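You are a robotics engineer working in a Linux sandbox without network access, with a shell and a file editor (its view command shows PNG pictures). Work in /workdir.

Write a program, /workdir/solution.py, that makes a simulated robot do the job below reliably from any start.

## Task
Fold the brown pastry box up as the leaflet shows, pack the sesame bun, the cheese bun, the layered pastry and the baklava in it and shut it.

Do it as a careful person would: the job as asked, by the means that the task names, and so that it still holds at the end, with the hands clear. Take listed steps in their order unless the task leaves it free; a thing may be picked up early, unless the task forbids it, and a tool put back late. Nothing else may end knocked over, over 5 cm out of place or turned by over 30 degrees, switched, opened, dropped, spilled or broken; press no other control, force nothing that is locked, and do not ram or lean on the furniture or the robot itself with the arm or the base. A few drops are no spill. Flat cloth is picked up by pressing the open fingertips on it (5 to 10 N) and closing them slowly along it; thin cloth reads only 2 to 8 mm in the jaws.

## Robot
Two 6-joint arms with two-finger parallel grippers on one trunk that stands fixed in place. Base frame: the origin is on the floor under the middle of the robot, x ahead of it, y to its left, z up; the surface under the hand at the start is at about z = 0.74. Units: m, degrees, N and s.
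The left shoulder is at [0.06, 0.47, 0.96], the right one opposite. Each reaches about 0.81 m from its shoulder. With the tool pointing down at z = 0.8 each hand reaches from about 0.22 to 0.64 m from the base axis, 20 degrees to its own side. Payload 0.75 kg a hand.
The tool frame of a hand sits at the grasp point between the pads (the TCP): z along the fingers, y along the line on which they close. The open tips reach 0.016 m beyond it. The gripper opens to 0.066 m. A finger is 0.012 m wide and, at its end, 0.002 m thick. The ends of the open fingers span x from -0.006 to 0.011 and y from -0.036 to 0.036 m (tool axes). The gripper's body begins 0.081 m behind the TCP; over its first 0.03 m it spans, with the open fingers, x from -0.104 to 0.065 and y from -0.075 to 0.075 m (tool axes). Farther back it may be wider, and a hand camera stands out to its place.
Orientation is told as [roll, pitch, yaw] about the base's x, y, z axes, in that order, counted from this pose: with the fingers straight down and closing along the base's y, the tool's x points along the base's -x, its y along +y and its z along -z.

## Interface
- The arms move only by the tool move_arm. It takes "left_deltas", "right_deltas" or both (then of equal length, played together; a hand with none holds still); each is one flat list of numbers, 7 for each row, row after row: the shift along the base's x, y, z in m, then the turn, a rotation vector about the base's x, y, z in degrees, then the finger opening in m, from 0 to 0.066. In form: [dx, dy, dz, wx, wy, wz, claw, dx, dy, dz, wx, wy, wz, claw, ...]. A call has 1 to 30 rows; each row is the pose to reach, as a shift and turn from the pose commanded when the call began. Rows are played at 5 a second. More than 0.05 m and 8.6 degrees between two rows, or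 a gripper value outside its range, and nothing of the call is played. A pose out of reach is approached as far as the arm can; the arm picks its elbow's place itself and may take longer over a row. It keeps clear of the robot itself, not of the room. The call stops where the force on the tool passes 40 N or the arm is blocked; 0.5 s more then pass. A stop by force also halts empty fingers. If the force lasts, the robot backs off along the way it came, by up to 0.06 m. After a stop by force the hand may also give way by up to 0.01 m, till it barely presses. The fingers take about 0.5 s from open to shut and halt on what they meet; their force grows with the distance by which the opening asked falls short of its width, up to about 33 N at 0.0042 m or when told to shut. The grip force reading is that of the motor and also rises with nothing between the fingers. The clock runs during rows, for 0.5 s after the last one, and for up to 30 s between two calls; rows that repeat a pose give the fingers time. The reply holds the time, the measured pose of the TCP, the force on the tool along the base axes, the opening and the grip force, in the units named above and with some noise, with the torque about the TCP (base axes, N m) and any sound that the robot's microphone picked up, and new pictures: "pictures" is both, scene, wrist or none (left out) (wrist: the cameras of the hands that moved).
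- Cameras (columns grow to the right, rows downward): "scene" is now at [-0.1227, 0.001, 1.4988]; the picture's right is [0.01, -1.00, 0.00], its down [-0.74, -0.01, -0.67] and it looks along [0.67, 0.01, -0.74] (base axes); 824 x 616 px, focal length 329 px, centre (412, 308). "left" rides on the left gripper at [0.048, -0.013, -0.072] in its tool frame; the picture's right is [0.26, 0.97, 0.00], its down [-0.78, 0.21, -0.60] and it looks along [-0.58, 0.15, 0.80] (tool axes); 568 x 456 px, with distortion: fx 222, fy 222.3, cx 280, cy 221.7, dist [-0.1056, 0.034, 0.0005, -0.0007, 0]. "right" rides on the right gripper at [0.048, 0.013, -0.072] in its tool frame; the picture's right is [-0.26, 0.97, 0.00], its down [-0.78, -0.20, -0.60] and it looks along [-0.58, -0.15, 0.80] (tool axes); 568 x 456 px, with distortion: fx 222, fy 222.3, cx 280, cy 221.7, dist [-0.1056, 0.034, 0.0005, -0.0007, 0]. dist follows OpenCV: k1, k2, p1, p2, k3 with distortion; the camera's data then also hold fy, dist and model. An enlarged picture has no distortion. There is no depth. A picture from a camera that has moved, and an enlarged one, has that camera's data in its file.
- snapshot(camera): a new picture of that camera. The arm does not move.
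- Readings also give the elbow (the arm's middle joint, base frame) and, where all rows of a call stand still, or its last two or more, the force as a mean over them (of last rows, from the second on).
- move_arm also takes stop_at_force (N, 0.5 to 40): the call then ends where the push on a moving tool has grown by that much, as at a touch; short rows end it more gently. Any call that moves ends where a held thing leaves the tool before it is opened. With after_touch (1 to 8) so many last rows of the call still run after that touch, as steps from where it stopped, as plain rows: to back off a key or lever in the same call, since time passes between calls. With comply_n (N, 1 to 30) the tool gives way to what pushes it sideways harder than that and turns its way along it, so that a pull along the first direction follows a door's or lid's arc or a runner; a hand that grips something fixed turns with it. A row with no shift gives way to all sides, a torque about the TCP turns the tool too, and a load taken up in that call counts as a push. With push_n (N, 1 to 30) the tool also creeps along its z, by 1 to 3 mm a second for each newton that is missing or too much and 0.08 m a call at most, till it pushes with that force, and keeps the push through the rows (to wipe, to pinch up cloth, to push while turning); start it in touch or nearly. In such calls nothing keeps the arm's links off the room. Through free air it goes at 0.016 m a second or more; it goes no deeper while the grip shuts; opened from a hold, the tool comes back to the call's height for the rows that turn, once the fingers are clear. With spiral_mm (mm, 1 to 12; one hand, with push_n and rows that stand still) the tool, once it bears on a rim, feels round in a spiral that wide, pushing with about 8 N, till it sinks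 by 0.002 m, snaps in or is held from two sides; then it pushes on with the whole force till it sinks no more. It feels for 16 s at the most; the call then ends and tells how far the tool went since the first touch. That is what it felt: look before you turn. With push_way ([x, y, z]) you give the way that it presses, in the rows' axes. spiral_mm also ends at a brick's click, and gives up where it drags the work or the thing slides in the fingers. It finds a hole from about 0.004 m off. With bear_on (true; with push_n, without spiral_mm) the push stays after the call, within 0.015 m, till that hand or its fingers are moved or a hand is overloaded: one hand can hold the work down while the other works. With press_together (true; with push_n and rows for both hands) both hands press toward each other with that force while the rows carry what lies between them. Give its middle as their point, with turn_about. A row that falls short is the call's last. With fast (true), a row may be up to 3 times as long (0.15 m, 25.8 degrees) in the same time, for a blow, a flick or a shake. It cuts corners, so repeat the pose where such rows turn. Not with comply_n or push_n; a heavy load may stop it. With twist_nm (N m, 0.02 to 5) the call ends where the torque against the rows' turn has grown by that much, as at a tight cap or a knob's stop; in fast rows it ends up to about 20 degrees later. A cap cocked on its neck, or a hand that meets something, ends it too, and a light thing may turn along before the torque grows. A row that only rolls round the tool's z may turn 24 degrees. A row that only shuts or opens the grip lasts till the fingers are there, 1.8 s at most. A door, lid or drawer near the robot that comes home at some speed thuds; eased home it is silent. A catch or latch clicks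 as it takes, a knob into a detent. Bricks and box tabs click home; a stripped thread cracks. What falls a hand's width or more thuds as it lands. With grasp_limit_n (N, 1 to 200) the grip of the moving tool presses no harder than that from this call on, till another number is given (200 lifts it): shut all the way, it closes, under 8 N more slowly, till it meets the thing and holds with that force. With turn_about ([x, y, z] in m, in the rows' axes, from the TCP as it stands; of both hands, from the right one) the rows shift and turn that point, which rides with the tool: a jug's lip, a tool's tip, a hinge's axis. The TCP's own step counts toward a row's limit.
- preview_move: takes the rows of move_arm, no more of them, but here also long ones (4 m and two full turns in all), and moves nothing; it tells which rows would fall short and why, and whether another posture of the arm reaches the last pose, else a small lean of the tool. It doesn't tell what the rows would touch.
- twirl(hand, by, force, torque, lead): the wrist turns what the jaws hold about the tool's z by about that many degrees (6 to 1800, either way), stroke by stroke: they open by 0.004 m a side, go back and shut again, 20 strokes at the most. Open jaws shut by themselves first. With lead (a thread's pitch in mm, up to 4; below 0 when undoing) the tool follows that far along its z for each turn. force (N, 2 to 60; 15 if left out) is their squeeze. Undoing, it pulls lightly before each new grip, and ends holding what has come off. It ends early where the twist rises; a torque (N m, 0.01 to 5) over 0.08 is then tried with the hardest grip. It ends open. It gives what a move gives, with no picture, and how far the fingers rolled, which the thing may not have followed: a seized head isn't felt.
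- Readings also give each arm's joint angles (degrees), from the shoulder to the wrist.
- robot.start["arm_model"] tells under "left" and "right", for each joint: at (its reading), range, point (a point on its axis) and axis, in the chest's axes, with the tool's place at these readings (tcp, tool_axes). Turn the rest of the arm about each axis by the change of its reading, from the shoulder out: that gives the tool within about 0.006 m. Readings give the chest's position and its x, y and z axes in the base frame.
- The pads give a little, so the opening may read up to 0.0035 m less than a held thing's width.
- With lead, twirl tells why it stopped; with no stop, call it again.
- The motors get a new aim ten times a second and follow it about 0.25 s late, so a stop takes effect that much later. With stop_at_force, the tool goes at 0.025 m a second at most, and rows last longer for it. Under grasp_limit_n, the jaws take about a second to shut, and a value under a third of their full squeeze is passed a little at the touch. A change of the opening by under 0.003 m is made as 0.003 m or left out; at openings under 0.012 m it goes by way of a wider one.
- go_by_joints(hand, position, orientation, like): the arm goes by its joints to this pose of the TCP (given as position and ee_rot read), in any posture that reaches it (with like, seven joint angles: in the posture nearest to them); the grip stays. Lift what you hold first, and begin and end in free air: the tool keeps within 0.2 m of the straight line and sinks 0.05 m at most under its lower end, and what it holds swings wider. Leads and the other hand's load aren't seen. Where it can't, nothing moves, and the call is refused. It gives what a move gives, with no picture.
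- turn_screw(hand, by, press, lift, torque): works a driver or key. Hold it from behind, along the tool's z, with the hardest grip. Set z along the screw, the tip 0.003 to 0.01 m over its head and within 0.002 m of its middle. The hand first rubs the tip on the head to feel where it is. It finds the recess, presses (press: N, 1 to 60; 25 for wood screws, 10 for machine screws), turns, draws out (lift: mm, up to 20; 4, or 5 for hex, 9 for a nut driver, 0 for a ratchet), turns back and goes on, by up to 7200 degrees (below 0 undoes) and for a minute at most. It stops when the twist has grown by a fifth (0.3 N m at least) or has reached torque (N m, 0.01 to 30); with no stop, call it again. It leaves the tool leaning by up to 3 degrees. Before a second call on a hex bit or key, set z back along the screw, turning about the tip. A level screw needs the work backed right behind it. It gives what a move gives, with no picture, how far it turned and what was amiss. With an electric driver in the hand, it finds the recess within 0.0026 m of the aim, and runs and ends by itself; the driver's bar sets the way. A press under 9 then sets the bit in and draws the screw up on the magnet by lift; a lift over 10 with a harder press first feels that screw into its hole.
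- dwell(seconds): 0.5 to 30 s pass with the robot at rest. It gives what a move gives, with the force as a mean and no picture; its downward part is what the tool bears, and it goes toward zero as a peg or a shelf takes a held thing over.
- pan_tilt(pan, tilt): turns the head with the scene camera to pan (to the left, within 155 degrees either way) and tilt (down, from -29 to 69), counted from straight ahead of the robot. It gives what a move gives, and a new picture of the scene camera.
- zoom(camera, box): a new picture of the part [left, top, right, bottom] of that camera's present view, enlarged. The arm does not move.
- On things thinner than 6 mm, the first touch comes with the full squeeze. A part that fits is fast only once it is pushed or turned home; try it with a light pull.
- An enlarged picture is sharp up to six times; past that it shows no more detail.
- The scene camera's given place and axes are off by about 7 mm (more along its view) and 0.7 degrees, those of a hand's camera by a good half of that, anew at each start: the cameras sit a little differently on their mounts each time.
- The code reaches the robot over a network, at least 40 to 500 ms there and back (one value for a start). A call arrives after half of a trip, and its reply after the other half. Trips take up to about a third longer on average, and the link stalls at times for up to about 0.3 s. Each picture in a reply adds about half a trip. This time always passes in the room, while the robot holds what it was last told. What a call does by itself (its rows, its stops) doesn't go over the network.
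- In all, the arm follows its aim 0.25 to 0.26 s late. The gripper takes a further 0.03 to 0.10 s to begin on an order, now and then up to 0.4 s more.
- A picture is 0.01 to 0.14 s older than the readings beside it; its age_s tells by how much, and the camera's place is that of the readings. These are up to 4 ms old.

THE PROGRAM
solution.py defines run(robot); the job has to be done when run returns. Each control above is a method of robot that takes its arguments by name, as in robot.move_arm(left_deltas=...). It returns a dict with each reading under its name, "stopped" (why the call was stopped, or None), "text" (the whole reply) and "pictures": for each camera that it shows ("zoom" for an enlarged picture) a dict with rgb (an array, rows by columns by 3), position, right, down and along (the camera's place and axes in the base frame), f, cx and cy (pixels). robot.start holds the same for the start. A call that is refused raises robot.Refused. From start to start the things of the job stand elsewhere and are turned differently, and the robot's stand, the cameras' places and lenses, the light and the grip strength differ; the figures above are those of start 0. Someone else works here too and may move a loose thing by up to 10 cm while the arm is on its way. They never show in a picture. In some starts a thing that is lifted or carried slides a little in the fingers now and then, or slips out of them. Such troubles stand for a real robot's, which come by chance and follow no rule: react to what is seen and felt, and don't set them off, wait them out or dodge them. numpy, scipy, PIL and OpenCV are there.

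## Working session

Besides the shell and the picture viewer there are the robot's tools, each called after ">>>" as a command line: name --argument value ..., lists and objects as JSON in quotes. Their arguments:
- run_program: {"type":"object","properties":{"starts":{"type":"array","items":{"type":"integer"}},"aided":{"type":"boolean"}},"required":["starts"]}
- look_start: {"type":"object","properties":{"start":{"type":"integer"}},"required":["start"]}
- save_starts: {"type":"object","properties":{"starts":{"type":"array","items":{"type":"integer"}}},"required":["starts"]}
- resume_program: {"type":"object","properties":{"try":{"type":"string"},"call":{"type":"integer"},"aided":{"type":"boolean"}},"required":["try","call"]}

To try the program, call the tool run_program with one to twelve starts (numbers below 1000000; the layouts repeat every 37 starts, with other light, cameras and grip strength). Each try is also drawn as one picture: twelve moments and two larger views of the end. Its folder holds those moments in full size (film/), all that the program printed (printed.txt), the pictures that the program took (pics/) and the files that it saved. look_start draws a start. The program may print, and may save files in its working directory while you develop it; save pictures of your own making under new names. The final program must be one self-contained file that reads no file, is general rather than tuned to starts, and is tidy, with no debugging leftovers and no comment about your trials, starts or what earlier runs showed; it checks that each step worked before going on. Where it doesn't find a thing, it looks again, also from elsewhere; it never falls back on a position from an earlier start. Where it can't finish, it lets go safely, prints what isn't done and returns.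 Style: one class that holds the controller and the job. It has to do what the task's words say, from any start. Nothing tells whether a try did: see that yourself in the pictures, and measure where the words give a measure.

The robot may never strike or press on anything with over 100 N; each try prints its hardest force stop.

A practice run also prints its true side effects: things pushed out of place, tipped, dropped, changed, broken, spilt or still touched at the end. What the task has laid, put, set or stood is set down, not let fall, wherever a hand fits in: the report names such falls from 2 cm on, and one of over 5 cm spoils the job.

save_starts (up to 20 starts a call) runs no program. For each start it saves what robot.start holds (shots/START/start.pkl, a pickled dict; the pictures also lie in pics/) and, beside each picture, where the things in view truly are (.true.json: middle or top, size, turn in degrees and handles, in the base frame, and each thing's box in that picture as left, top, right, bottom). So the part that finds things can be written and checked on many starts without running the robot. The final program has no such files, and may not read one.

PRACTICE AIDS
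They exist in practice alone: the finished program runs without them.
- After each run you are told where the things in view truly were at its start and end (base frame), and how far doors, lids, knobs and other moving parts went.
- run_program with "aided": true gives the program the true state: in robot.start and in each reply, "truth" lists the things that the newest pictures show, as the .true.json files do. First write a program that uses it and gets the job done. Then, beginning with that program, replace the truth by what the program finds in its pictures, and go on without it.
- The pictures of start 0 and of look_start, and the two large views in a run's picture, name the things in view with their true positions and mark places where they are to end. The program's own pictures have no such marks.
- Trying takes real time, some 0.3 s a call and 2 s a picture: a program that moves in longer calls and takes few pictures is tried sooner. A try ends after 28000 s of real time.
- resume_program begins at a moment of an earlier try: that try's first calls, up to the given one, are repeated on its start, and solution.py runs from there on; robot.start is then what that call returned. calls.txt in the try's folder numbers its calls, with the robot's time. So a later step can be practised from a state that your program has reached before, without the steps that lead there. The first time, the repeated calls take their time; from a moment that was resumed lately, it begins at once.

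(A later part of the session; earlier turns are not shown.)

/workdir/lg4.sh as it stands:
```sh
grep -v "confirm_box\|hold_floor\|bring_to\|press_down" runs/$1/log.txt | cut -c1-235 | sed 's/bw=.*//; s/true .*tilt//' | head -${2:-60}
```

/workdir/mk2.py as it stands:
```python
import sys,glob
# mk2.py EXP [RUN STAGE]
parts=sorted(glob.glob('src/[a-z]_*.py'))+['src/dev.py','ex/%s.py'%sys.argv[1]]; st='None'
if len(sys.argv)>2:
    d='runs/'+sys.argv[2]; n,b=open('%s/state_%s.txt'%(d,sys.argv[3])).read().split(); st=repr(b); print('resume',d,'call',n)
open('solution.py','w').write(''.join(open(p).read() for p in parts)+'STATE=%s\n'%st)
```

>>> resume_program --try "runs/099_start24" --call 195 --aided true

```text
start 24: the program ran to its end; ended at 571 s after 54 calls; force stops 0; side effects: none; picture: runs/109_start24/film.png
truly, at the start (base frame, m): brown pastry box middle [0.403, -0.021, 0.741], turned 15.0 degrees; sesame bun middle [0.332, -0.276, 0.759], turned -139.0 degrees; brown pastry box inside top [0.402, -0.019, 0.743], turned 15.0 degrees; cheese bun middle [0.338, -0.408, 0.759], turned -139.0 degrees; layered pastry middle [0.27, -0.329, 0.757], turned -139.0 degrees; baklava middle [0.4, -0.355, 0.756], turned -139.0 degrees; brown pastry box left side middle [0.293, -0.049, 0.741], turned to 0.0 degrees (shut 90.0, open 0.0); brown pastry box left back ear middle [0.264, 0.065, 0.741], turned to 0.0 degrees (shut 90.0, open 0.0); brown pastry box back wall middle [0.373, 0.094, 0.741], turned to -0.0 degrees (shut 90.0, open 0.0); pastry pan middle [0.335, -0.342, 0.744], turned -139.0 degrees; brown pastry box left front ear middle [0.323, -0.163, 0.741], turned to -0.0 degrees (shut 90.0, open 0.0); brown pastry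 box front wall middle [0.432, -0.135, 0.741], turned to -0.0 degrees (shut 90.0, open 0.0); brown pastry box left lid wing middle [0.244, 0.181, 0.741], turned to 0.0 degrees (shut 90.0, open 0.0); brown pastry box wall top middle [0.44, -0.164, 0.741], turned to -0.0 degrees (shut 90.0, open 0.0); brown pastry box lid middle [0.344, 0.203, 0.741], turned to 0.0 degrees (shut 90.0, open 0.0); brown pastry box right side middle [0.512, 0.008, 0.741], turned to 0.0 degrees (shut 90.0, open 0.0)
truly, at the end (base frame, m): brown pastry box middle [0.355, 0.15, 0.741], turned 1.0 degrees; sesame bun middle [0.332, -0.276, 0.759], turned -139.0 degrees; brown pastry box inside top [0.355, 0.151, 0.743], turned 1.0 degrees; cheese bun middle [0.338, -0.408, 0.759], turned -139.0 degrees; layered pastry middle [0.27, -0.329, 0.757], turned -139.0 degrees; baklava middle [0.4, -0.355, 0.756], turned -139.0 degrees; brown pastry box lid flap middle [0.349, 0.489, 0.745], turned to 0.1 degrees (shut 90.0, open 0.0); brown pastry box left lid wing middle [0.248, 0.383, 0.745], turned to 1.3 degrees (shut 90.0, open 0.0); brown pastry box lid middle [0.351, 0.381, 0.744], turned to -2.0 degrees (shut 90.0, open 0.0); pastry pan middle [0.335, -0.342, 0.744], turned -139.0 degrees; brown pastry box right lid wing middle [0.454, 0.386, 0.744], turned to 0.1 degrees (shut 90.0, open 0.0); brown pastry box left back ear middle [0.296, 0.238, 0.768], turned to 88.0 degrees (shut 90.0, open 0.0); brown pastry box back wall middle [0.353, 0.268, 0.743], turned to 2.4 degrees (shut 90.0, open 0.0); red napkin middle [0.579, 0.575, 0.761], its own corners [[0.563, 0.575, 0.751], [0.668, 0.58, 0.741], [0.531, 0.512, 0.752], [0.474, 0.561, 0.741]], 18% lying open; brown pastry box right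 back ear middle [0.41, 0.24, 0.768], turned to 87.6 degrees (shut 90.0, open 0.0)
truly, parts that move: brown pastry box left side turns from 90 (shut) to 0 (open) degrees: 0 at the start, 0 to 90 on the way, 89.9 at the end; brown pastry box left back ear turns from 90 (shut) to 0 (open) degrees: 0 at the start, 0 to 88.3 on the way, 88 at the end; brown pastry box back wall turns from 90 (shut) to 0 (open) degrees: -0 at the start, -0 to 2.4 on the way, 2.4 at the end; brown pastry box left front ear turns from 90 (shut) to 0 (open) degrees: -0 at the start, -0 to 90.2 on the way, 89.6 at the end; brown pastry box front wall turns from 90 (shut) to 0 (open) degrees: -0 at the start, -0 to 90.5 on the way, 89.6 at the end; brown pastry box left lid wing turns from 90 (shut) to 0 (open) degrees: 0 at the start, 0 to 1.3 on the way, 1.3 at the end; brown pastry box wall top turns from 90 (shut) to 0 (open) degrees: -0 at the start, -0 to 93.4 on the way, 80.2 at the end; brown pastry box lid turns from 90 (shut) to 0 (open) degrees: 0 at the start, -2.1 to 0 on the way, -2 at the end
```

```bash
cd /workdir && sh lg4.sh 109_start24 | sed 's/ q \[.*//'; python3 mk2.py r24g 100_start24 s3; echo "F0=(20,0,0)" >> solution.py
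```

```text
SETTLE left [ 4.3 -2.9  6.3]
  > look:experiment [163]  0 est-true [-0.2  0.2] -0.1 q 0.87 fw=-0.0/49 top=-0.1/21 in=0.0/67 
[166] hover:1092 l B [-2.2 26.4 20.4] err [-1.9  0.4  1.3] F [1.2 0.2 1.2] g 0.0
[170] hover:1092 r B [   0.  -119.6   80.2] err [0.  0.1 0.6] F [1.3 0.6 1.5] g 64.4
[171] stand_front_wall_up:1395 r B [ -3.7 -51.9  71.4] err [-3.7 -0.9 -1.7] F [ -6.5 -17.8   8.5] g 56.9
[171] stand_front_wall_up:1395 l B [-2.8 27.   3.9] err [-2.9  1.4 -1.3] F [ 0.9  5.  20.5] g 0.0
  > up [172]  0 est-true [-0.3 -0.4] -0.1  fw=90.5/49 top=52.9/21 in=33.3/67 
STOPPED stopped in row 11 (right hand): the held thing left the tool; the commanded pose is now the measured one []
STOPPED stopped in row 4 (right hand): the held thing left the tool; the commanded pose is now the measured one []
[175] roll_inner_wall:1408 r B [  3.7 -77.4  25.2] err [3.7 5.1 4.7] F [ 5.4  9.5 -1.7] g 15.8
[175] roll_inner_wall:1408 l B [-2.  28.5  4.1] err [-2.1  2.9 -1.1] F [-0.   0.8 13.9] g 0.0
[176] roll_inner_wall:1409 r B [  3.5 -79.3  25. ] err [3.5 3.2 4.5] F [ -4.9 -13.6   5.9] g 13.3
[177] leave_front_wall:1429 r B [  1.6 -81.4  27.6] err [1.6 2.1 1.1] F [ 3.2  7.8 -1.3] g 50.4
SETTLE left [ 3.4 -3.5  6.9]
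  > look:check [182]  0 est-true [-0.7 -0.2] 0.2 q 0.90 fw=51.6?/50 top=53.4?/31 in=53.7?/79 
[185] hover:1092 l B [86.1 -1.2 40.5] err [-1.7 -1.   0.5] F [0.1 0.1 2.1] g 25.9
[186] grip_wall:1165 l B [86.3 -0.2 38.2] err [-1.6  0.1 -1.8] F [-1.5  0.9  1.4] g 2.2
[187] lead:1177 l B [75.4 -9.7 39. ] err [ 0.6  1.  -1. ] F [ 4.7 -3.2 -3.4] g 2.2
[188] release_wall:1168 l B [88.3  0.8 39.2] err [ 0.5  1.1 -0.8] F [ 3.8 -3.8 -1.3] g 25.9
[195] hover:1092 l B [-0.4 26.7 18.9] err [-0.4  0.9 -0.2] F [0.7 0.3 1.9] g 0.0
[199] hover:1092 r B [  -0.7 -107.3   67.8] err [-0.7  1.1  0.9] F [ 0.2 -0.9  1.2] g 64.4
[200] stand_front_wall_up:1395 r B [ -4.3 -54.   69.3] err [-4.3 -3.  -3.8] F [ -7.5 -16.9   8.4] g 54.4
[200] stand_front_wall_up:1395 l B [-1.5 27.5  4.1] err [-1.4  1.5 -1.1] F [-0.2  6.1 24.5] g 0.0
  > up [201]  0 est-true [-0.9  0.2] -0.2  fw=90.5/50 top=53.5/31 in=53.8/79 
STOPPED stopped in row 8 (right hand): the held thing left the tool; the commanded pose is now the measured one []
STOPPED stopped in row 7 (right hand): the held thing left the tool; the commanded pose is now the measured one []
STOPPED stopped in row 7 (right hand): the held thing left the tool; the commanded pose is now the measured one []
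[205] roll_inner_wall:1408 r B [  1.2 -82.1  22.4] err [1.2 0.4 1.9] F [ 3.   5.2 -2.6] g 10.4
[205] roll_inner_wall:1408 l B [-0.4 28.8  4.2] err [-0.3  2.9 -1. ] F [ 0.4 -0.3 10.7] g 0.0
[206] roll_inner_wall:1409 r B [  0.9 -83.1  22.1] err [ 0.9 -0.6  1.6] F [ -4.8 -11.3   5.3] g 8.6
[207] roll_inner_wall:1412 r B [  0.6 -87.8  20.4] err [-0.2 -0.4 -1.7] F [ 2.5  5.5 -5.7] g 8.6
[208] draw_down:1420 r B [  0.6 -87.9  20.4] err [-0.3 -0.5 -1.7] F [ 2.2  6.5 -0.9] g 8.6
SOUND ['heard: click, click']
[209] draw_down:1423 r B [  0.5 -87.6  15.5] err [-0.3 -0.2  2.5] F [-0.7 -1.8 17.4] g 9.0
[210] leave_front_wall:1429 r B [ -0.3 -86.3  17. ] err [-1.1  0.1 -2. ] F [ 0.6 -0.6 -2.4] g 49.7
SETTLE left [ 3.3 -1.7  7.2]
  > look:check [215]  0 est-true [-0.6 -0.1] 0.1 q 0.87 fw=89.6?/85 top=80.2?/80 in=98.9?/101 
  > end [216]  0 est-true [-0.6 -0.1] 0.1  fw=89.6?/85 top=80.2?/80 in=98.9?/101 
DONE 2
resume runs/100_start24 call 162
```

>>> resume_program --try "runs/099_start24" --call 179 --aided true

```text
start 24: the program ran to its end; ended at 516 s after 42 calls; force stops 0; side effects: none; picture: runs/110_start24/film.png
truly, at the start (base frame, m): brown pastry box middle [0.403, -0.021, 0.741], turned 15.0 degrees; sesame bun middle [0.332, -0.276, 0.759], turned -139.0 degrees; brown pastry box inside top [0.402, -0.019, 0.743], turned 15.0 degrees; cheese bun middle [0.338, -0.408, 0.759], turned -139.0 degrees; layered pastry middle [0.27, -0.329, 0.757], turned -139.0 degrees; baklava middle [0.4, -0.355, 0.756], turned -139.0 degrees; brown pastry box left side middle [0.293, -0.049, 0.741], turned to 0.0 degrees (shut 90.0, open 0.0); brown pastry box left back ear middle [0.264, 0.065, 0.741], turned to 0.0 degrees (shut 90.0, open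 0.0); brown pastry box back wall middle [0.373, 0.094, 0.741], turned to -0.0 degrees (shut 90.0, open 0.0); pastry pan middle [0.335, -0.342, 0.744], turned -139.0 degrees; brown pastry box left front ear middle [0.323, -0.163, 0.741], turned to -0.0 degrees (shut 90.0, open 0.0); brown pastry box front wall middle [0.432, -0.135, 0.741], turned to -0.0 degrees (shut 90.0, open 0.0); brown pastry box left lid wing middle [0.244, 0.181, 0.741], turned to 0.0 degrees (shut 90.0, open 0.0); brown pastry box wall top middle [0.44, -0.164, 0.741], turned to -0.0 degrees (shut 90.0, open 0.0); brown pastry box lid middle [0.344, 0.203, 0.741], turned to 0.0 degrees (shut 90.0, open 0.0); brown pastry box right side middle [0.512, 0.008, 0.741], turned to 0.0 degrees (shut 90.0, open 0.0)
truly, at the end (base frame, m): brown pastry box middle [0.359, 0.154, 0.741], turned 1.0 degrees; sesame bun middle [0.332, -0.276, 0.759], turned -139.0 degrees; brown pastry box inside top [0.359, 0.156, 0.743], turned 1.0 degrees; cheese bun middle [0.338, -0.408, 0.759], turned -139.0 degrees; layered pastry middle [0.27, -0.329, 0.757], turned -139.0 degrees; baklava middle [0.4, -0.355, 0.756], turned -139.0 degrees; brown pastry box lid flap middle [0.353, 0.494, 0.746], turned to 0.1 degrees (shut 90.0, open 0.0); brown pastry box left lid wing middle [0.252, 0.387, 0.745], turned to 1.3 degrees (shut 90.0, open 0.0); brown pastry box lid middle [0.355, 0.385, 0.745], turned to -1.9 degrees (shut 90.0, open 0.0); pastry pan middle [0.335, -0.342, 0.744], turned -139.0 degrees; brown pastry box right lid wing middle [0.458, 0.391, 0.745], turned to 0.1 degrees (shut 90.0, open 0.0); brown pastry box left back ear middle [0.301, 0.242, 0.768], turned to 88.2 degrees (shut 90.0, open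 0.0); brown pastry box back wall middle [0.357, 0.272, 0.743], turned to 2.5 degrees (shut 90.0, open 0.0); red napkin middle [0.579, 0.575, 0.761], its own corners [[0.563, 0.575, 0.751], [0.668, 0.58, 0.741], [0.531, 0.512, 0.752], [0.474, 0.561, 0.741]], 18% lying open; brown pastry box right back ear middle [0.415, 0.244, 0.768], turned to 87.8 degrees (shut 90.0, open 0.0)
truly, parts that move: brown pastry box left side turns from 90 (shut) to 0 (open) degrees: 0 at the start, 0 to 90.8 on the way, 90.8 at the end; brown pastry box left back ear turns from 90 (shut) to 0 (open) degrees: 0 at the start, 0 to 88.4 on the way, 88.2 at the end; brown pastry box back wall turns from 90 (shut) to 0 (open) degrees: -0 at the start, -0 to 2.5 on the way, 2.5 at the end; brown pastry box left front ear turns from 90 (shut) to 0 (open) degrees: -0 at the start, -0 to 90.1 on the way, 89.6 at the end; brown pastry box front wall turns from 90 (shut) to 0 (open) degrees: -0 at the start, -0 to 90.5 on the way, 89.6 at the end; brown pastry box left lid wing turns from 90 (shut) to 0 (open) degrees: 0 at the start, 0 to 1.3 on the way, 1.3 at the end; brown pastry box wall top turns from 90 (shut) to 0 (open) degrees: -0 at the start, -0 to 96.8 on the way, 79.9 at the end; brown pastry box lid turns from 90 (shut) to 0 (open) degrees: 0 at the start, -2 to 0 on the way, -1.9 at the end
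```

```bash
cd /workdir && sh lg4.sh 110_start24 | sed 's/ q \[.*//'
```

```text
  > look:experiment [163]  0 est-true [-0.6 -1.7] -0.6 q 0.85 fw=-0.0/20 in=0.0/-2 
[166] hover:1092 l B [-1.  26.5 19.7] err [-0.8  0.3  0.5] F [-0.5 -0.3  1.5] g 0.7
[170] hover:1092 r B [  -2.5 -217.2   24.3] err [-2.5 -0.2 -0.7] F [-1.1 -0.6  2.6] g 11.5
[171] stand_front_wall_up:1395 r B [  4.2 -89.2 101.5] err [ 4.2 -2.3 -0. ] F [-2.3 -5.1  2.7] g 64.1
[171] stand_front_wall_up:1395 l B [-1.  30.4  4.3] err [-0.9  4.2 -0.9] F [-0.5  1.4 21.8] g 0.7
  > up [172]  0 est-true [-2.6 -5.9] -0.6  fw=86.8/20 top=7.3/0 in=6.3/-2 
STOPPED stopped in row 20 (right hand): the held thing left the tool; the commanded pose is now the measured one []
[174] roll_inner_wall:1408 r B [  1.5 -74.7  27.1] err [1.5 7.8 6.6] F [ 5.  11.  -2.6] g 17.3
[174] roll_inner_wall:1408 l B [-1.8 28.6  4.3] err [-1.7  2.4 -0.8] F [ 1.   0.3 12.5] g 0.4
[175] roll_inner_wall:1409 r B [  1.2 -74.9  27. ] err [1.2 7.6 6.5] F [-3.3 -7.4  4.9] g 16.9
[176] leave_front_wall:1429 r B [  1.2 -81.4  29.6] err [1.2 2.1 3.1] F [ 1.9  4.8 -1.4] g 49.7
SETTLE left [ 3.5 -2.8  6.5]
  > look:check [181]  0 est-true [ 0.1 -0.2] -0.4 q 0.85 fw=50.9?/49 top=52.1?/40 in=45.5?/62 
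[184] hover:1092 l B [-2.9 24.  19.9] err [-2.6 -1.9  0.7] F [1.  0.4 0.8] g 0.0
[188] hover:1092 r B [  -0.3 -114.7   72.6] err [-0.3 -0.4  0.1] F [0.8 0.3 1.6] g 64.1
[189] stand_front_wall_up:1395 r B [ -4.8 -52.6  70.5] err [-4.8 -1.6 -2.6] F [ -5.8 -13.6   6.7] g 56.2
[189] stand_front_wall_up:1395 l B [-4.4 25.5  3.9] err [-4.1 -0.4 -1.2] F [-0.7  4.2 21.6] g 0.0
  > up [190]  0 est-true [ 0.4 -0.2] -0.4  fw=90.5/49 top=52.3/40 in=45.6/62 
STOPPED stopped in row 16 (right hand): the held thing left the tool; the commanded pose is now the measured one []
[192] roll_inner_wall:1408 r B [  4.2 -81.8  23.9] err [4.2 0.7 3.4] F [ 3.1  7.  -4.5] g 11.5
[192] roll_inner_wall:1408 l B [-3.5 27.1  4.3] err [-3.2  1.2 -0.9] F [-2.5  1.5 16.7] g 0.0
[193] roll_inner_wall:1409 r B [  4.1 -84.2  23.7] err [ 4.1 -1.7  3.2] F [ -4.  -13.    7.3] g 8.3
[194] roll_inner_wall:1412 r B [  3.3 -88.4  23.6] err [-0.8 -0.  -0.2] F [1.  4.5 0.2] g 10.1
[195] draw_down:1420 r B [  3.3 -88.4  23.6] err [-0.8 -0.1 -0.2] F [1.4 5.  0.7] g 10.1
[196] draw_down:1420 r B [  3.4 -88.9  23.6] err [-0.7 -0.5 -0.2] F [2.5 7.3 0.5] g 8.6
SOUND ['heard: click, click']
[197] draw_down:1423 r B [  3.8 -88.3  16.1] err [-0.2  0.1  3.1] F [-1.6 -1.7 20.3] g 9.0
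[198] leave_front_wall:1429 r B [  2.7 -88.2  15.5] err [-1.4 -0.9 -3.5] F [-0.6  0.6 -1.6] g 49.7
SETTLE left [ 3.3 -2.   5.9]
  > look:check [203]  0 est-true [0.3 0.2] 0.1 q 0.81 fw=89.6?/85 top=79.9?/85 in=99.2?/103 
  > end [204]  0 est-true [0.3 0.2] 0.1  fw=89.6?/85 top=79.9?/85 in=99.2?/103 
DONE 2
```

```bash
cd /workdir && cp final_v099.py solution.py && wc -l src/*.py && cat src/a_math.py
```

```text
   549 src/a_math.py
   106 src/b_pastry.py
   423 src/c_ctrl.py
   700 src/d_job.py
    91 src/dev.py
  1869 total
"""Folds the pastry box as its leaflet shows, packs the four pastries and shuts the lid.

The hands and cameras are first calibrated on the flat blank. After that a hinged model of the box is
fitted to the pictures after every step, and all motions are laid out in the box's frame: origin in the
middle of its floor, Y toward the lid, X toward the far side wall. Units are m, N and degrees; only
joint angles are in radians.
"""
import re
from types import SimpleNamespace

import cv2
import numpy as np
from scipy.ndimage import maximum_filter
from scipy.optimize import least_squares, minimize
from scipy.spatial.distance import cdist
from scipy.spatial.transform import Rotation

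LEFT, RIGHT, SCENE = "left", "right", "scene"
MIRROR = {LEFT: -1, RIGHT: 1}
X, Y, Z = np.eye(3)
NONE = np.zeros(3)
TABLE = 0.74
PLATFORM_X, PLATFORM_Z = 0.18, 0.833      # front edge and top of the plate that carries the arms


# ---------------------------------------------------------------- geometry

def vec(*values):
    return np.array(values, float)


def unit(v):
    return np.asarray(v, float) / np.linalg.norm(v)


def cos_sin(degrees):
    return np.cos(np.radians(degrees)), np.sin(np.radians(degrees))


def turn(rotvec):
    return Rotation.from_rotvec(rotvec, degrees=True).as_matrix()


def turn_between(to, start):
    return Rotation.from_matrix(to @ start.T).as_rotvec(degrees=True)


def about_y(a):
    return np.array([[np.cos(a), 0, np.sin(a)], [0, 1, 0], [-np.sin(a), 0, np.cos(a)]])


def about_z(a):
    return np.array([[np.cos(a), -np.sin(a), 0], [np.sin(a), np.cos(a), 0], [0, 0, 1]])


def tool_axes(along, closing):
    """Tool orientation with the fingers along one direction and closing as nearly as can be along another."""
    z = unit(along)
    y = unit(closing - z * (closing @ z))
    return np.column_stack([np.cross(y, z), y, z])


def rigid(R, p):
    T = np.eye(4)
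    T[:3, :3], T[:3, 3] = R, p
    return T


def nudge(six):
    """Rigid motion given as a shift and a rotation vector."""
    return rigid(turn(six[3:]), six[:3])


def flat_pose(x, y, yaw):
    return rigid(turn(yaw * Z), vec(x, y, TABLE))


def yaw_of(pose):
    return np.degrees(np.arctan2(pose[1, 0], pose[0, 0]))


def place_of(pose):
    return vec(*pose[:2, 3], yaw_of(pose))


def apart(a, b):
    """How far two poses of the box lie apart, a turn counting as at the ends of the blank."""
    x, y, yaw = place_of(np.linalg.inv(a) @ b)
    return max(np.hypot(x, y), np.radians(abs(yaw)) * 0.2)


def apply(T, points):
    return points @ T[:3, :3].T + T[:3, 3]


# ---------------------------------------------------------------- arm model

TOOL_DOWN = np.diag([-1.0, 1.0, -1.0])
UPPER_ARM, FOREARM, WRIST_TO_TCP = vec(0.06, 0, 0.3), 0.3, 0.1997
JOINT_RANGE = np.radians([[-175, 175], [-104, 70], [2, 178], [-175, 175], [-105, 126], [-175, 175]])
JOINT_FRICTION = np.radians([0.24, 0.03, 0.29, 0.1, 0.05, 0.27])    # lag behind the command
FRICTION_PER_SAG = vec(0, 0.53, 0.34, 0, 0, 0)                      # further lag under load
JOINT_SAG = np.radians([0, 2.64, 1.47, 5.71, 3.12, 0])              # per metre of the hand's lever
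JOINT_STIFFNESS = vec(70, 250, 200, 60, 90, 10)                     # N m per radian
STIFFEST = 3000                                                     # N per metre, for a hand close to its shoulder
TIP_X, TIP_Z, TIP_HALF_WIDTH, TIP_THICKNESS = 0.003, 0.015, 0.005, 0.002
FULL_GAP = 0.066
CREEP = 1.2                                                         # way of a dragging fingertip per way of the card
HAND_CORNERS = np.array([(x, side * y, -behind) for side in (1, -1) for x, y, behind in (      # from the tip
    (0.033, 0.075, 0.097), (-0.033, 0.075, 0.097), (0.065, 0.022, 0.088), (-0.104, 0.023, 0.105), (-0.104, 0.023, 0.16))])


def shoulder(hand):
    return vec(0.06, -0.47 * MIRROR[hand], 0.96)


def forward(hand, q):
    """TCP position and orientation at the given joint angles."""
    m = MIRROR[hand]
    waist = about_z(m * q[0])
    forearm = waist @ about_y(q[1] + q[2])
    R = forearm @ about_z(m * q[3]) @ about_y(q[4]) @ about_z(m * q[5])
    return shoulder(hand) + waist @ about_y(q[1]) @ UPPER_ARM + forearm[:, 2] * FOREARM + R[:, 2] * WRIST_TO_TCP, R


def inverse(hand, p, R, near=None):
    """Joint angles for a TCP pose, with the wrist as near as can be to a given posture; None if out of reach."""
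    m = MIRROR[hand]
    wrist = p - R[:, 2] * WRIST_TO_TCP - shoulder(hand)
    upper, kink = np.linalg.norm(UPPER_ARM), np.arctan2(UPPER_ARM[0], UPPER_ARM[2])
    if np.linalg.norm(wrist) > upper + FOREARM:
        return None
    waist = np.arctan2(wrist[1], wrist[0])
    elbow = np.arccos((wrist @ wrist - upper ** 2 - FOREARM ** 2) / (2 * upper * FOREARM))
    pitch = np.arctan2(np.hypot(*wrist[:2]), wrist[2])
    pitch -= np.arctan2(FOREARM * np.sin(elbow), upper + FOREARM * np.cos(elbow))
    M = (about_z(waist) @ about_y(pitch + elbow)).T @ R
    q = vec(m * waist, pitch - kink, elbow + kink, m * np.arctan2(M[1, 2], M[0, 2]),
            np.arccos(np.clip(M[2, 2], -1, 1)), m * np.arctan2(M[2, 1], -M[2, 0]))
    if near is None:
        return q
    flipped = q + [0, 0, 0, np.pi, -2 * q[4], np.pi]
    options = [near + (c - near + np.pi) % (2 * np.pi) - np.pi for c in (q, flipped)]
    return min(options, key=lambda c: np.abs(c - near).sum())


def wrist_reach(hand, tip, R):
    return np.linalg.norm(tip - R[:, 2] * (WRIST_TO_TCP + TIP_Z) - shoulder(hand), axis=-1).max()


def clear_of_platform(tip, R):
    corners = tip + HAND_CORNERS @ R.T
    return ((corners[:, 0] > PLATFORM_X + 0.015) | (corners[:, 2] > PLATFORM_Z + 0.02)).all()


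def jacobian(hand, q, point):
    """Velocity of a point of the tool for each joint."""
    m = MIRROR[hand]
    waist = about_z(m * q[0])
    forearm = waist @ about_y(q[1] + q[2])
    p, R = forward(hand, q)
    base, wrist = shoulder(hand), p - R[:, 2] * WRIST_TO_TCP
    axes = [m * Z, waist[:, 1], waist[:, 1], m * forearm[:, 2], (forearm @ about_z(m * q[3]))[:, 1], m * R[:, 2]]
    pivots = [base, base, wrist - forearm[:, 2] * FOREARM, wrist, wrist, wrist]
    return np.cross(axes, p + R @ point - np.array(pivots)).T


def sag(hand, q):
    return -JOINT_SAG * jacobian(hand, q, -0.12 * Z)[2]


# ---------------------------------------------------------------- box model

CARD = 0.003
SIDE_X, END_Y, EAR_Y, WALL = 0.0865, 0.0915, 0.0884, 0.053
LID_X, LID_START, LID_END = 0.083, 0.1445, 0.319
(FLOOR, FRONT, TOP, INNER, BACK, LID, FLAP), PANEL_COUNT = range(7), 15
SIDE, WING = {1: 7, -1: 8}, {1: 9, -1: 10}
EAR = {(1, -1): 11, (1, 1): 12, (-1, -1): 13, (-1, 1): 14}


def blank_panels():
    """For each panel: its parent, a point on its crease, the way it extends from there and its outline."""
    def mirrored(half):
        return half + [(-x, y) for x, y in half[::-1]]

    panels = {
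        FLOOR: (None, (0, 0), (0, 0), mirrored([(SIDE_X, -END_Y), (SIDE_X, END_Y)])),
        FRONT: (FLOOR, (0, -END_Y), (0, -1), mirrored([(0.088, -END_Y), (0.088, -0.1445)])),
        TOP: (FRONT, (0, -0.1445), (0, -1), mirrored([(0.0845, -0.1445), (0.0845, -0.152)])),
        INNER: (TOP, (0, -0.152), (0, -1), mirrored([(0.0845, -0.152), (0.0815, -0.2035), (0.065, -0.2035),
                                                    (0.0635, -0.2065), (0.0325, -0.2065), (0.031, -0.2035)])),
        BACK: (FLOOR, (0, END_Y), (0, 1), mirrored([(0.087, END_Y), (0.087, LID_START)])),
        LID: (BACK, (0, LID_START), (0, 1), mirrored([(LID_X, LID_START), (LID_X, LID_END)])),
        FLAP: (LID, (0, LID_END), (0, 1), mirrored([(0.0785, LID_END), (0.0665, 0.365)]))}
    side = [(SIDE_X, -EAR_Y), (0.14, -EAR_Y), (0.14, EAR_Y), (SIDE_X, EAR_Y)]
    wing = [(LID_X, 0.1513), (0.091, 0.153), (0.101, 0.16), (0.111, 0.17), (0.12, 0.184), (0.129, 0.201),
            (0.129, 0.2955), (LID_X, 0.313)]
    ear = [(0.0905, EAR_Y), (0.1385, EAR_Y), (0.1385, 0.129), (0.1295, 0.149), (0.0905, 0.149)]
    for e in (1, -1):
        panels[SIDE[e]] = (FLOOR, (e * SIDE_X, 0), (e, 0), [(e * x, y) for x, y in side])
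        panels[WING[e]] = (LID, (e * LID_X, 0), (e, 0), [(e * x, y) for x, y in wing])
        for f in (1, -1):
            panels[EAR[e, f]] = (SIDE[e], (0, f * EAR_Y), (0, f), [(e * x, f * y) for x, y in ear])
    return [panels[i] for i in range(PANEL_COUNT)]


PANELS = blank_panels()
SLOTS = [[(e * x, y) for x, y in ((0.03, -0.0872), (0.0665, -0.0872), (0.0665, -0.0832), (0.03, -0.0832))]
         for e in (1, -1)]
OUTLINES = [(i, panel[3]) for i, panel in enumerate(PANELS)] + [(-1, slot) for slot in SLOTS]
MAP_CORNER, MAP_SCALE = vec(-0.175, -0.25), 2000


def panel_map():
    labels = np.full((1300, 700), -1, np.int16)
    for i, outline in OUTLINES:
        corners = np.round((np.array(outline) - MAP_CORNER) * MAP_SCALE * 16 - 8).astype(np.int32)
        cv2.fillPoly(labels, [corners], i, shift=4)
    return labels


PANEL_MAP = panel_map()


def panel_at(xy):
    """The panel at points of the flat blank, -1 beside it."""
    cell = np.nan_to_num((xy - MAP_CORNER) * MAP_SCALE).astype(int)
    return PANEL_MAP[np.clip(cell[..., 1], 0, 1299), np.clip(cell[..., 0], 0, 699)]


def edge_samples():
    """Points along all cuts and creases of the blank."""
    rows = []
    for i, outline in OUTLINES:
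        i, outline = max(i, FLOOR), np.array(outline)
        for a, b in zip(outline, np.roll(outline, -1, 0)):
            count, along = int(np.linalg.norm(b - a) / 0.005), unit(b - a)
            for share in (np.arange(count) + 0.5) / max(count, 1):
                p, out = a + (b - a) * share, vec(along[1], -along[0])
                out = out if panel_at(p - out * 0.001) == i else -out
                beyond = panel_at(p + out * 0.0007)
                if beyond < 0 or beyond == PANELS[i][0]:
                    rows.append((*p, *along, *out, i, beyond >= 0))
    rows = np.array(rows)
    return SimpleNamespace(at=rows[:, :2], along=rows[:, 2:4], out=rows[:, 4:6], panel=rows[:, 6].astype(int),
                           crease=rows[:, 7] > 0)


EDGES = edge_samples()


def panel_poses(pose, folds):
    """For each panel the motion that takes its place in the flat blank (mid-card) to its present one."""
    poses = [pose @ rigid(np.eye(3), Z * CARD / 2)]
    for (parent, crease, way, _), angle in zip(PANELS[1:], folds[1:]):
        crease, way, (c, s) = vec(*crease, 0), vec(*way, 0), cos_sin(angle)
        R = np.eye(3) + (c - 1) * (np.outer(way, way) + np.outer(Z, Z)) + s * (np.outer(Z, way) - np.outer(way, Z))
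        poses.append(poses[parent] @ rigid(R, crease - R @ crease))
    return np.array(poses)


def card_points(pose, folds):
    T = panel_poses(pose, folds)[EDGES.panel]
    return np.einsum("nij,nj->ni", T[:, :3, :2], EDGES.at) + T[:, :3, 3]


def angles_of(panel, low, high):
    """The states of one crease that a picture has to decide between."""
    return [{panel: angle} for angle in range(low, high + 1, 3)]


def lid_angles(low, high):
    """States of the back wall and the lid, with the lid between two angles to the table."""
    return [{BACK: back, LID: rise - back} for rise in np.arange(low, high, 1.5) for back in range(0, 97, 6)
            if -8 <= rise - back <= max(45, rise - 60) and back >= rise - 96]


def front_angles(fronts, rolled):
    """States of the front wall and of the two creases that are rolled over it."""
    return [{FRONT: front, TOP: top, INNER: inner} for front in fronts for top, inner in rolled]


# ---------------------------------------------------------------- pictures

def make_view(picture):
    """A picture with its camera as the robot tells it, made ready for finding edges."""
    u, _, v = np.linalg.svd(np.array([picture["right"], picture["down"], picture["along"]], float).T)
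    told = rigid(u @ v, picture["position"])
    rgb = np.ascontiguousarray(picture["rgb"][..., :3])
    log, red, lens = np.log(cv2.GaussianBlur(rgb.astype(np.float32), (0, 0), 0.8) + 12), rgb[..., 0], picture.get("dist")
    robot = np.maximum(patches((yellowness(log) < 0.27) & (red < 130), 7), patches(red < 50, 23))
    return SimpleNamespace(
        told=told, pose=told, rgb=rgb, log=log, black=patches(red < 36, 7), hidden=robot,
        focal=vec(picture["f"], picture.get("fy") or picture["f"]), centre=vec(picture["cx"], picture["cy"]) - 0.5,
        lens=np.zeros(5) if lens is None else np.array(lens, float))


def patches(mask, width):
    """The parts of a mask that are at least so many pixels wide, with a margin."""
    return cv2.dilate(cv2.morphologyEx(mask.astype(np.float32), cv2.MORPH_OPEN, np.ones((width, width))), np.ones((9, 9)))


def project(view, points):
    d = (points - view.pose[:3, 3]) @ view.pose[:3, :3]
    depth = np.maximum(d[..., 2], 1e-3)
    x, y = d[..., 0] / depth, d[..., 1] / depth
    r = np.minimum(x * x + y * y, 4.0)
    k1, k2, p1, p2, k3 = view.lens
    radial = 1 + r * (k1 + r * (k2 + r * k3))
    bent = [x * radial + 2 * p1 * x * y + p2 * (r + 2 * x * x), y * radial + p1 * (r + 2 * y * y) + 2 * p2 * x * y]
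    return np.stack(bent, -1) * view.focal + view.centre


def sample(image, pixels, outside=0):
    pixels = pixels.astype(np.float32)
    return cv2.remap(image, pixels[..., 0], pixels[..., 1], cv2.INTER_LINEAR,
                     borderMode=cv2.BORDER_CONSTANT, borderValue=outside)


def yellowness(log):
    return (log[..., 0] + log[..., 1]) / 2 - log[..., 2]


def contrast_of(step):
    """Strength of a step in log colour; a change of hue counts more than one of brightness."""
    grey = step.mean(-1)
    return np.sqrt(grey ** 2 + 4 * ((step - grey[..., None]) ** 2).sum(-1))


def edge_points(view, poses):
    """Both corners of each card edge as the view shows them, and the edge's direction."""
    T = poses[EDGES.panel]
    at, along, out = (np.einsum("nij,nj->ni", T[:, :3, :2], a) for a in (EDGES.at, EDGES.along, EDGES.out))
    at = at + T[:, :3, 3]
    to_eye = view.pose[:3, 3] - at
    face = T[:, :3, 2] * np.sign((T[:, :3, 2] * to_eye).sum(1))[:, None] * CARD / 2
    return at + face, np.where(((out * to_eye).sum(1) > 0)[:, None], at - face, at + face), along


def in_sight(view, poses, points):
    """Which edge points lie before the camera with no other panel in between."""
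    eye = view.pose[:3, 3]
    seen = (points - eye) @ view.pose[:3, 2] > 0.02
    for i, T in enumerate(poses):
        a, b = (points - T[:3, 3]) @ T[:3, :3], (eye - T[:3, 3]) @ T[:3, :3]
        share = a[:, 2] / (a[:, 2] - b[2] + 1e-12)
        crossing = a[:, :2] + (b[:2] - a[:, :2]) * np.clip(share, 0, 1)[:, None]
        seen &= ~((EDGES.panel != i) & (share > 0) & (share < 1) & (np.abs(a[:, 2]) > 0.002) & (panel_at(crossing) == i))
    return seen


def edge_contrast(view, pose, folds, reach):
    """Contrast of the picture at each pixel offset across each visible edge point of the model."""
    poses = panel_poses(pose, folds)
    near, far, along = edge_points(view, poses)
    a, b = project(view, near), project(view, far)
    use = in_sight(view, poses, near) & (~EDGES.crease | (np.abs(folds[EDGES.panel]) > 25))
    index = np.flatnonzero(use & (sample(view.hidden, a[None], 1)[0] < 0.01))
    a, b = a[index], b[index]
    if not len(index):
        return index, a, a, np.zeros((0, 2 * reach + 1))
    tangent = project(view, near[index] + along[index] * 0.002) - a
    length = np.linalg.norm(tangent, axis=1, keepdims=True) + 1e-9
    normal = tangent[:, ::-1] * (1, -1) / length
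    tangent *= np.minimum(1, 4 / length)
    contrast = 0
    for corner in (a, b):
        pixels = corner[:, None] + normal[:, None] * np.arange(-reach - 1, reach + 2.0)[:, None]
        strip = np.mean([sample(view.log, pixels + tangent[:, None] * k) for k in (-1, -0.5, 0, 0.5, 1)], 0)
        strength = contrast_of(strip[:, 2:] - strip[:, :-2])
        contrast = contrast + np.where(sample(view.hidden, pixels, 1)[:, 1:-1] > 0.01, 0, strength) / 2
    return index, a, normal, contrast


def fit_box(views, pose, folds, spread, free=(), fold_spread=20, reaches=(12, 8, 5, 3, 3)):
    """Draws the model onto the edges in the pictures by moving the box and turning the creases in free."""
    free = list(free)
    prior = np.r_[spread, [fold_spread] * len(free)] ** -2.0
    x, information = np.zeros(len(prior)), np.diag(prior)
    hit, panel = np.zeros(0), np.zeros(0, int)

    def state(x):
        turned = folds.copy()
        turned[free] += x[6:]
        return rigid(turn(x[3:6]) @ pose[:3, :3], pose[:3, 3] + x[:3]), turned

    steps = np.r_[[1e-4] * 3, [0.02] * 3, [0.1] * len(free)]
    for reach in reaches:
        varied = [panel_poses(*state(x + step)) for step in np.diag(steps)]
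        offsets, found = np.arange(-reach, reach + 1.0), []
        for view in views:
            index, a, normal, contrast = edge_contrast(view, *state(x), reach)
            merit = np.minimum(contrast, 0.3) * np.exp(-0.6 * (offsets / reach) ** 2) + contrast * 1e-3
            best = np.clip(merit.argmax(1), 1, 2 * reach - 1)
            before, peak, after = (contrast[np.arange(len(index)), best + k] for k in (-1, 0, 1))
            miss = offsets[best] + np.clip((before - after) / np.minimum(before - 2 * peak + after, -1e-6) / 2, -0.5, 0.5)
            slopes = [((project(view, edge_points(view, p)[0][index]) - a) * normal).sum(1) for p in varied]
            found.append((np.array(slopes).T / steps, miss, np.clip((peak - 0.025) / 0.08, 0, 1), EDGES.panel[index]))
        J, miss, trust, panel = (np.concatenate(column) for column in zip(*found))
        change = np.zeros(len(x))
        for slack in (reach, reach / 2, reach / 3, reach / 3):
            weight = 0.25 * trust / (1 + ((miss - J @ change) / max(slack, 1)) ** 2) ** 2
            information = J.T @ (J * weight[:, None]) + np.diag(prior)
            change = np.linalg.solve(information, J.T @ (weight * miss) - prior * x)
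        x = x + change
        hit = trust * (np.abs(miss - J @ change) < 1.5)
    fitted_pose, fitted_folds = state(x)
    return SimpleNamespace(pose=fitted_pose, folds=fitted_folds, covariance=np.linalg.inv(information),
                           hits=hit.sum(), quality=hit.sum() / max(len(hit), 20),
                           panel_quality=(np.bincount(panel, hit, PANEL_COUNT) + 2) / (np.bincount(panel, None, PANEL_COUNT) + 2))


def support(views, pose, folds):
    """How much of the model's outline meets an edge in the pictures beyond chance; edges that coincide count once."""
    total = 0
    for view in views:
        _, pixels, _, contrast = edge_contrast(view, pose, folds, 2)
        crowd = np.exp(-cdist(pixels, pixels, "sqeuclidean") / 40).sum(1)
        total += ((np.clip((contrast.max(1, initial=0) - 0.025) / 0.08, 0, 1) - 0.4) / crowd).sum()
    return total


def with_angles(folds, angles):
    folds = folds.copy()
    folds[list(angles)] = list(angles.values())
    return folds


def fit_on_table(views, pose, folds, free=(), reaches=(8, 5, 3, 3)):
    fit = fit_box(views, pose, folds, (0.01, 0.01, 1e-4, 0.01, 0.01, 3), free, reaches=reaches)
    fit.pose = flat_pose(*place_of(fit.pose))
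    return fit


def fit_place(views, pose, folds):
    """The card has so many parallel edges that the fit is also tried a little to each side."""
    fit = fit_on_table(views, pose, folds, reaches=(20, 12, 8, 5, 3, 3))
    others = [fit_on_table(views, fit.pose @ rigid(np.eye(3), 0.008 * way), folds) for way in (X, -X, Y, -Y)]
    return max([fit] + others, key=lambda fit: fit.hits)


def creases_in(questions):
    return sorted({panel for states in questions for panel in states[0]})


def sure_part(folds, questions):
    """The model without the panels that hang on the creases in question."""
    return with_angles(folds, dict.fromkeys(creases_in(questions), np.nan))


def best_answers(views, pose, folds, states, count):
    """The best of the states that differ clearly from one another."""
    best = []
    for tried in sorted((with_angles(folds, state) for state in states), key=lambda tried: -support(views, pose, tried)):
        if len(best) < count and all(np.nanmax(np.abs(tried - other)) > 14 for other in best):
            best.append(tried)
    return best


def fit_state(views, pose, folds, questions):
    """Fits the place, then the creases: from what is expected, unless other answers to the questions are clearly better."""
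    sure = sure_part(folds, questions)
    fit = fit_place(views, pose, sure)
    if not questions:
        return fit
    pose, asked = fit.pose, creases_in(questions)
    answers = best_answers(views, pose, sure, questions[0], 3)
    for states in questions[1:]:
        answers = [best_answers(views, pose, answer, states, 1)[0] for answer in answers]
    fits = [fit_on_table(views, pose, start, asked) for start in [folds] + answers]
    return max(fits, key=lambda fit: support(views, fit.pose, fit.folds) + 20 * fit.panel_quality[asked].min() + 5 * (fit is fits[0]))


def top_view(view, image, xs, ys, height=0.0):
    """The image as seen from straight above, rows along x and columns along y."""
    x, y = np.meshgrid(xs, ys, indexing="ij")
    return sample(image, project(view, np.stack([x, y, np.full(x.shape, TABLE + height)], -1)))


def edge_maps(view, hidden, middle, span, cell, rating):
    """The table seen from above, rated as an edge of each of 24 directions from the colours to its left and right."""
    xs, ys = (np.arange(-span, span, cell) + x for x in middle[:2])
    seen = cv2.erode(top_view(view, 1 - hidden, xs, ys), np.ones((5, 5))) > 0.5
    sides = [cv2.GaussianBlur(top_view(view, view.log, xs - s * cell, ys + c * cell), (0, 0), 0.7)
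             for c, s in zip(*cos_sin(np.arange(0, 360, 15)))]
    edges = [cv2.dilate(edge * seen, np.ones((3, 3))) for edge in rating(np.array(sides), np.roll(sides, 12, 0))]
    return SimpleNamespace(edges=edges, seen=seen, corner=(xs[0], ys[0]), cell=cell, eye=view.pose[:3, 3])


def edge_votes(maps, points, ways, shifts):
    """For each shift along x and y, how well edge points with their directions meet the edges in the maps."""
    votes = np.zeros((len(shifts), len(shifts)))
    for ray, way in zip(points - maps.eye, ways):
        scale, way = (TABLE - maps.eye[2]) / min(ray[2], -0.01), way - ray * way[2] / min(ray[2], -0.01)
        rows, columns = (np.round((maps.eye[k] + (ray[k] + shifts) * scale - maps.corner[k]) / maps.cell).astype(int)
                         for k in (0, 1))
        edge = maps.edges[round(np.degrees(np.arctan2(way[1], way[0])) / 15) % 24]
        votes += edge.take(rows, 0, mode="clip").take(columns, 1, mode="clip")
    return votes


def card_edge_rating(left, right):
    across = contrast_of(left - right)
    return np.clip((across - np.roll(across, 6, 0)) / 0.08, 0, 1)


def search_box(view, pose, folds, span, yaws):
    """Shifts and turns the model over the table and gives the poses that meet most edges of the picture."""
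    maps = edge_maps(view, view.hidden, pose[:3, 3], span + 0.45, 0.003, card_edge_rating)
    maps.edges = [(edge - cv2.blur(edge, (21, 21))) * maps.seen for edge in maps.edges]
    shifts, found = np.arange(-span, span, 0.006), []
    for yaw in yaws:
        turned = rigid(turn(yaw * Z) @ pose[:3, :3], pose[:3, 3])
        poses = panel_poses(turned, folds)
        points, _, along = edge_points(view, poses)
        use = np.flatnonzero(in_sight(view, poses, points) & (~EDGES.crease | (np.abs(folds[EDGES.panel]) > 25)))[::2]
        votes = edge_votes(maps, points[use], along[use], shifts)
        i, j = np.unravel_index(votes.argmax(), votes.shape)
        found.append((votes[i, j], rigid(turned[:3, :3], turned[:3, 3] + vec(shifts[i], shifts[j], 0))))
    return [place for _, place in sorted(found, key=lambda item: -item[0])[:4]]


def free_room(view, blank):
    """A map of the distance from the grey and white things that share the table with the blank, below 0 within them."""
    cell = 0.004
    xs, ys = np.arange(PLATFORM_X + 0.06, 0.85, cell), np.arange(-0.5, 0.75, cell)
    yellow, seen = top_view(view, yellowness(view.log), xs, ys), top_view(view, 1 - view.black, xs, ys) > 0.5
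    on_blank = panel_at((np.stack(np.meshgrid(xs, ys, indexing="ij"), -1) - blank[:2, 3]) @ blank[:2, :2]) >= 0
    seen &= cv2.dilate(on_blank.astype(np.uint8), np.ones((5, 5))) == 0
    grey = cv2.morphologyEx((seen & (yellow < 0.45 * np.median(yellow[seen]))).astype(np.uint8), cv2.MORPH_OPEN, np.ones((2, 2)))
    taken = np.zeros_like(grey)
    for contour in cv2.findContours(grey, cv2.RETR_EXTERNAL, cv2.CHAIN_APPROX_SIMPLE)[0]:
        hull = cv2.convexHull(contour)
        if 0.004 / cell ** 2 < cv2.contourArea(hull) < 2.5 * cv2.contourArea(contour):
            cv2.fillConvexPoly(taken, hull, 1)
    outside, inside = (cv2.distanceTransform(mask, cv2.DIST_L2, 5) for mask in (1 - taken, taken))
    return SimpleNamespace(distance=np.minimum(outside - inside, 25) * np.float32(cell), corner=(ys[0], xs[0]), cell=cell)


def front_edge(view):
    """The x at which the table ends toward the robot or passes out of sight: there the picture turns dark."""
    xs = np.arange(0.46, PLATFORM_X, -0.002)
    light = np.percentile(top_view(view, view.rgb[..., 0], xs, np.arange(-0.3, 0.6, 0.004)), 30, axis=1)
    return xs[40:][np.argmax(np.r_[light[40:-1] < 0.65 * np.median(light[:40]), True])]


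def room_at(room, points):
    return sample(room.distance, ((points[:, 1::-1] - room.corner) / room.cell)[None], 1)[0]
```

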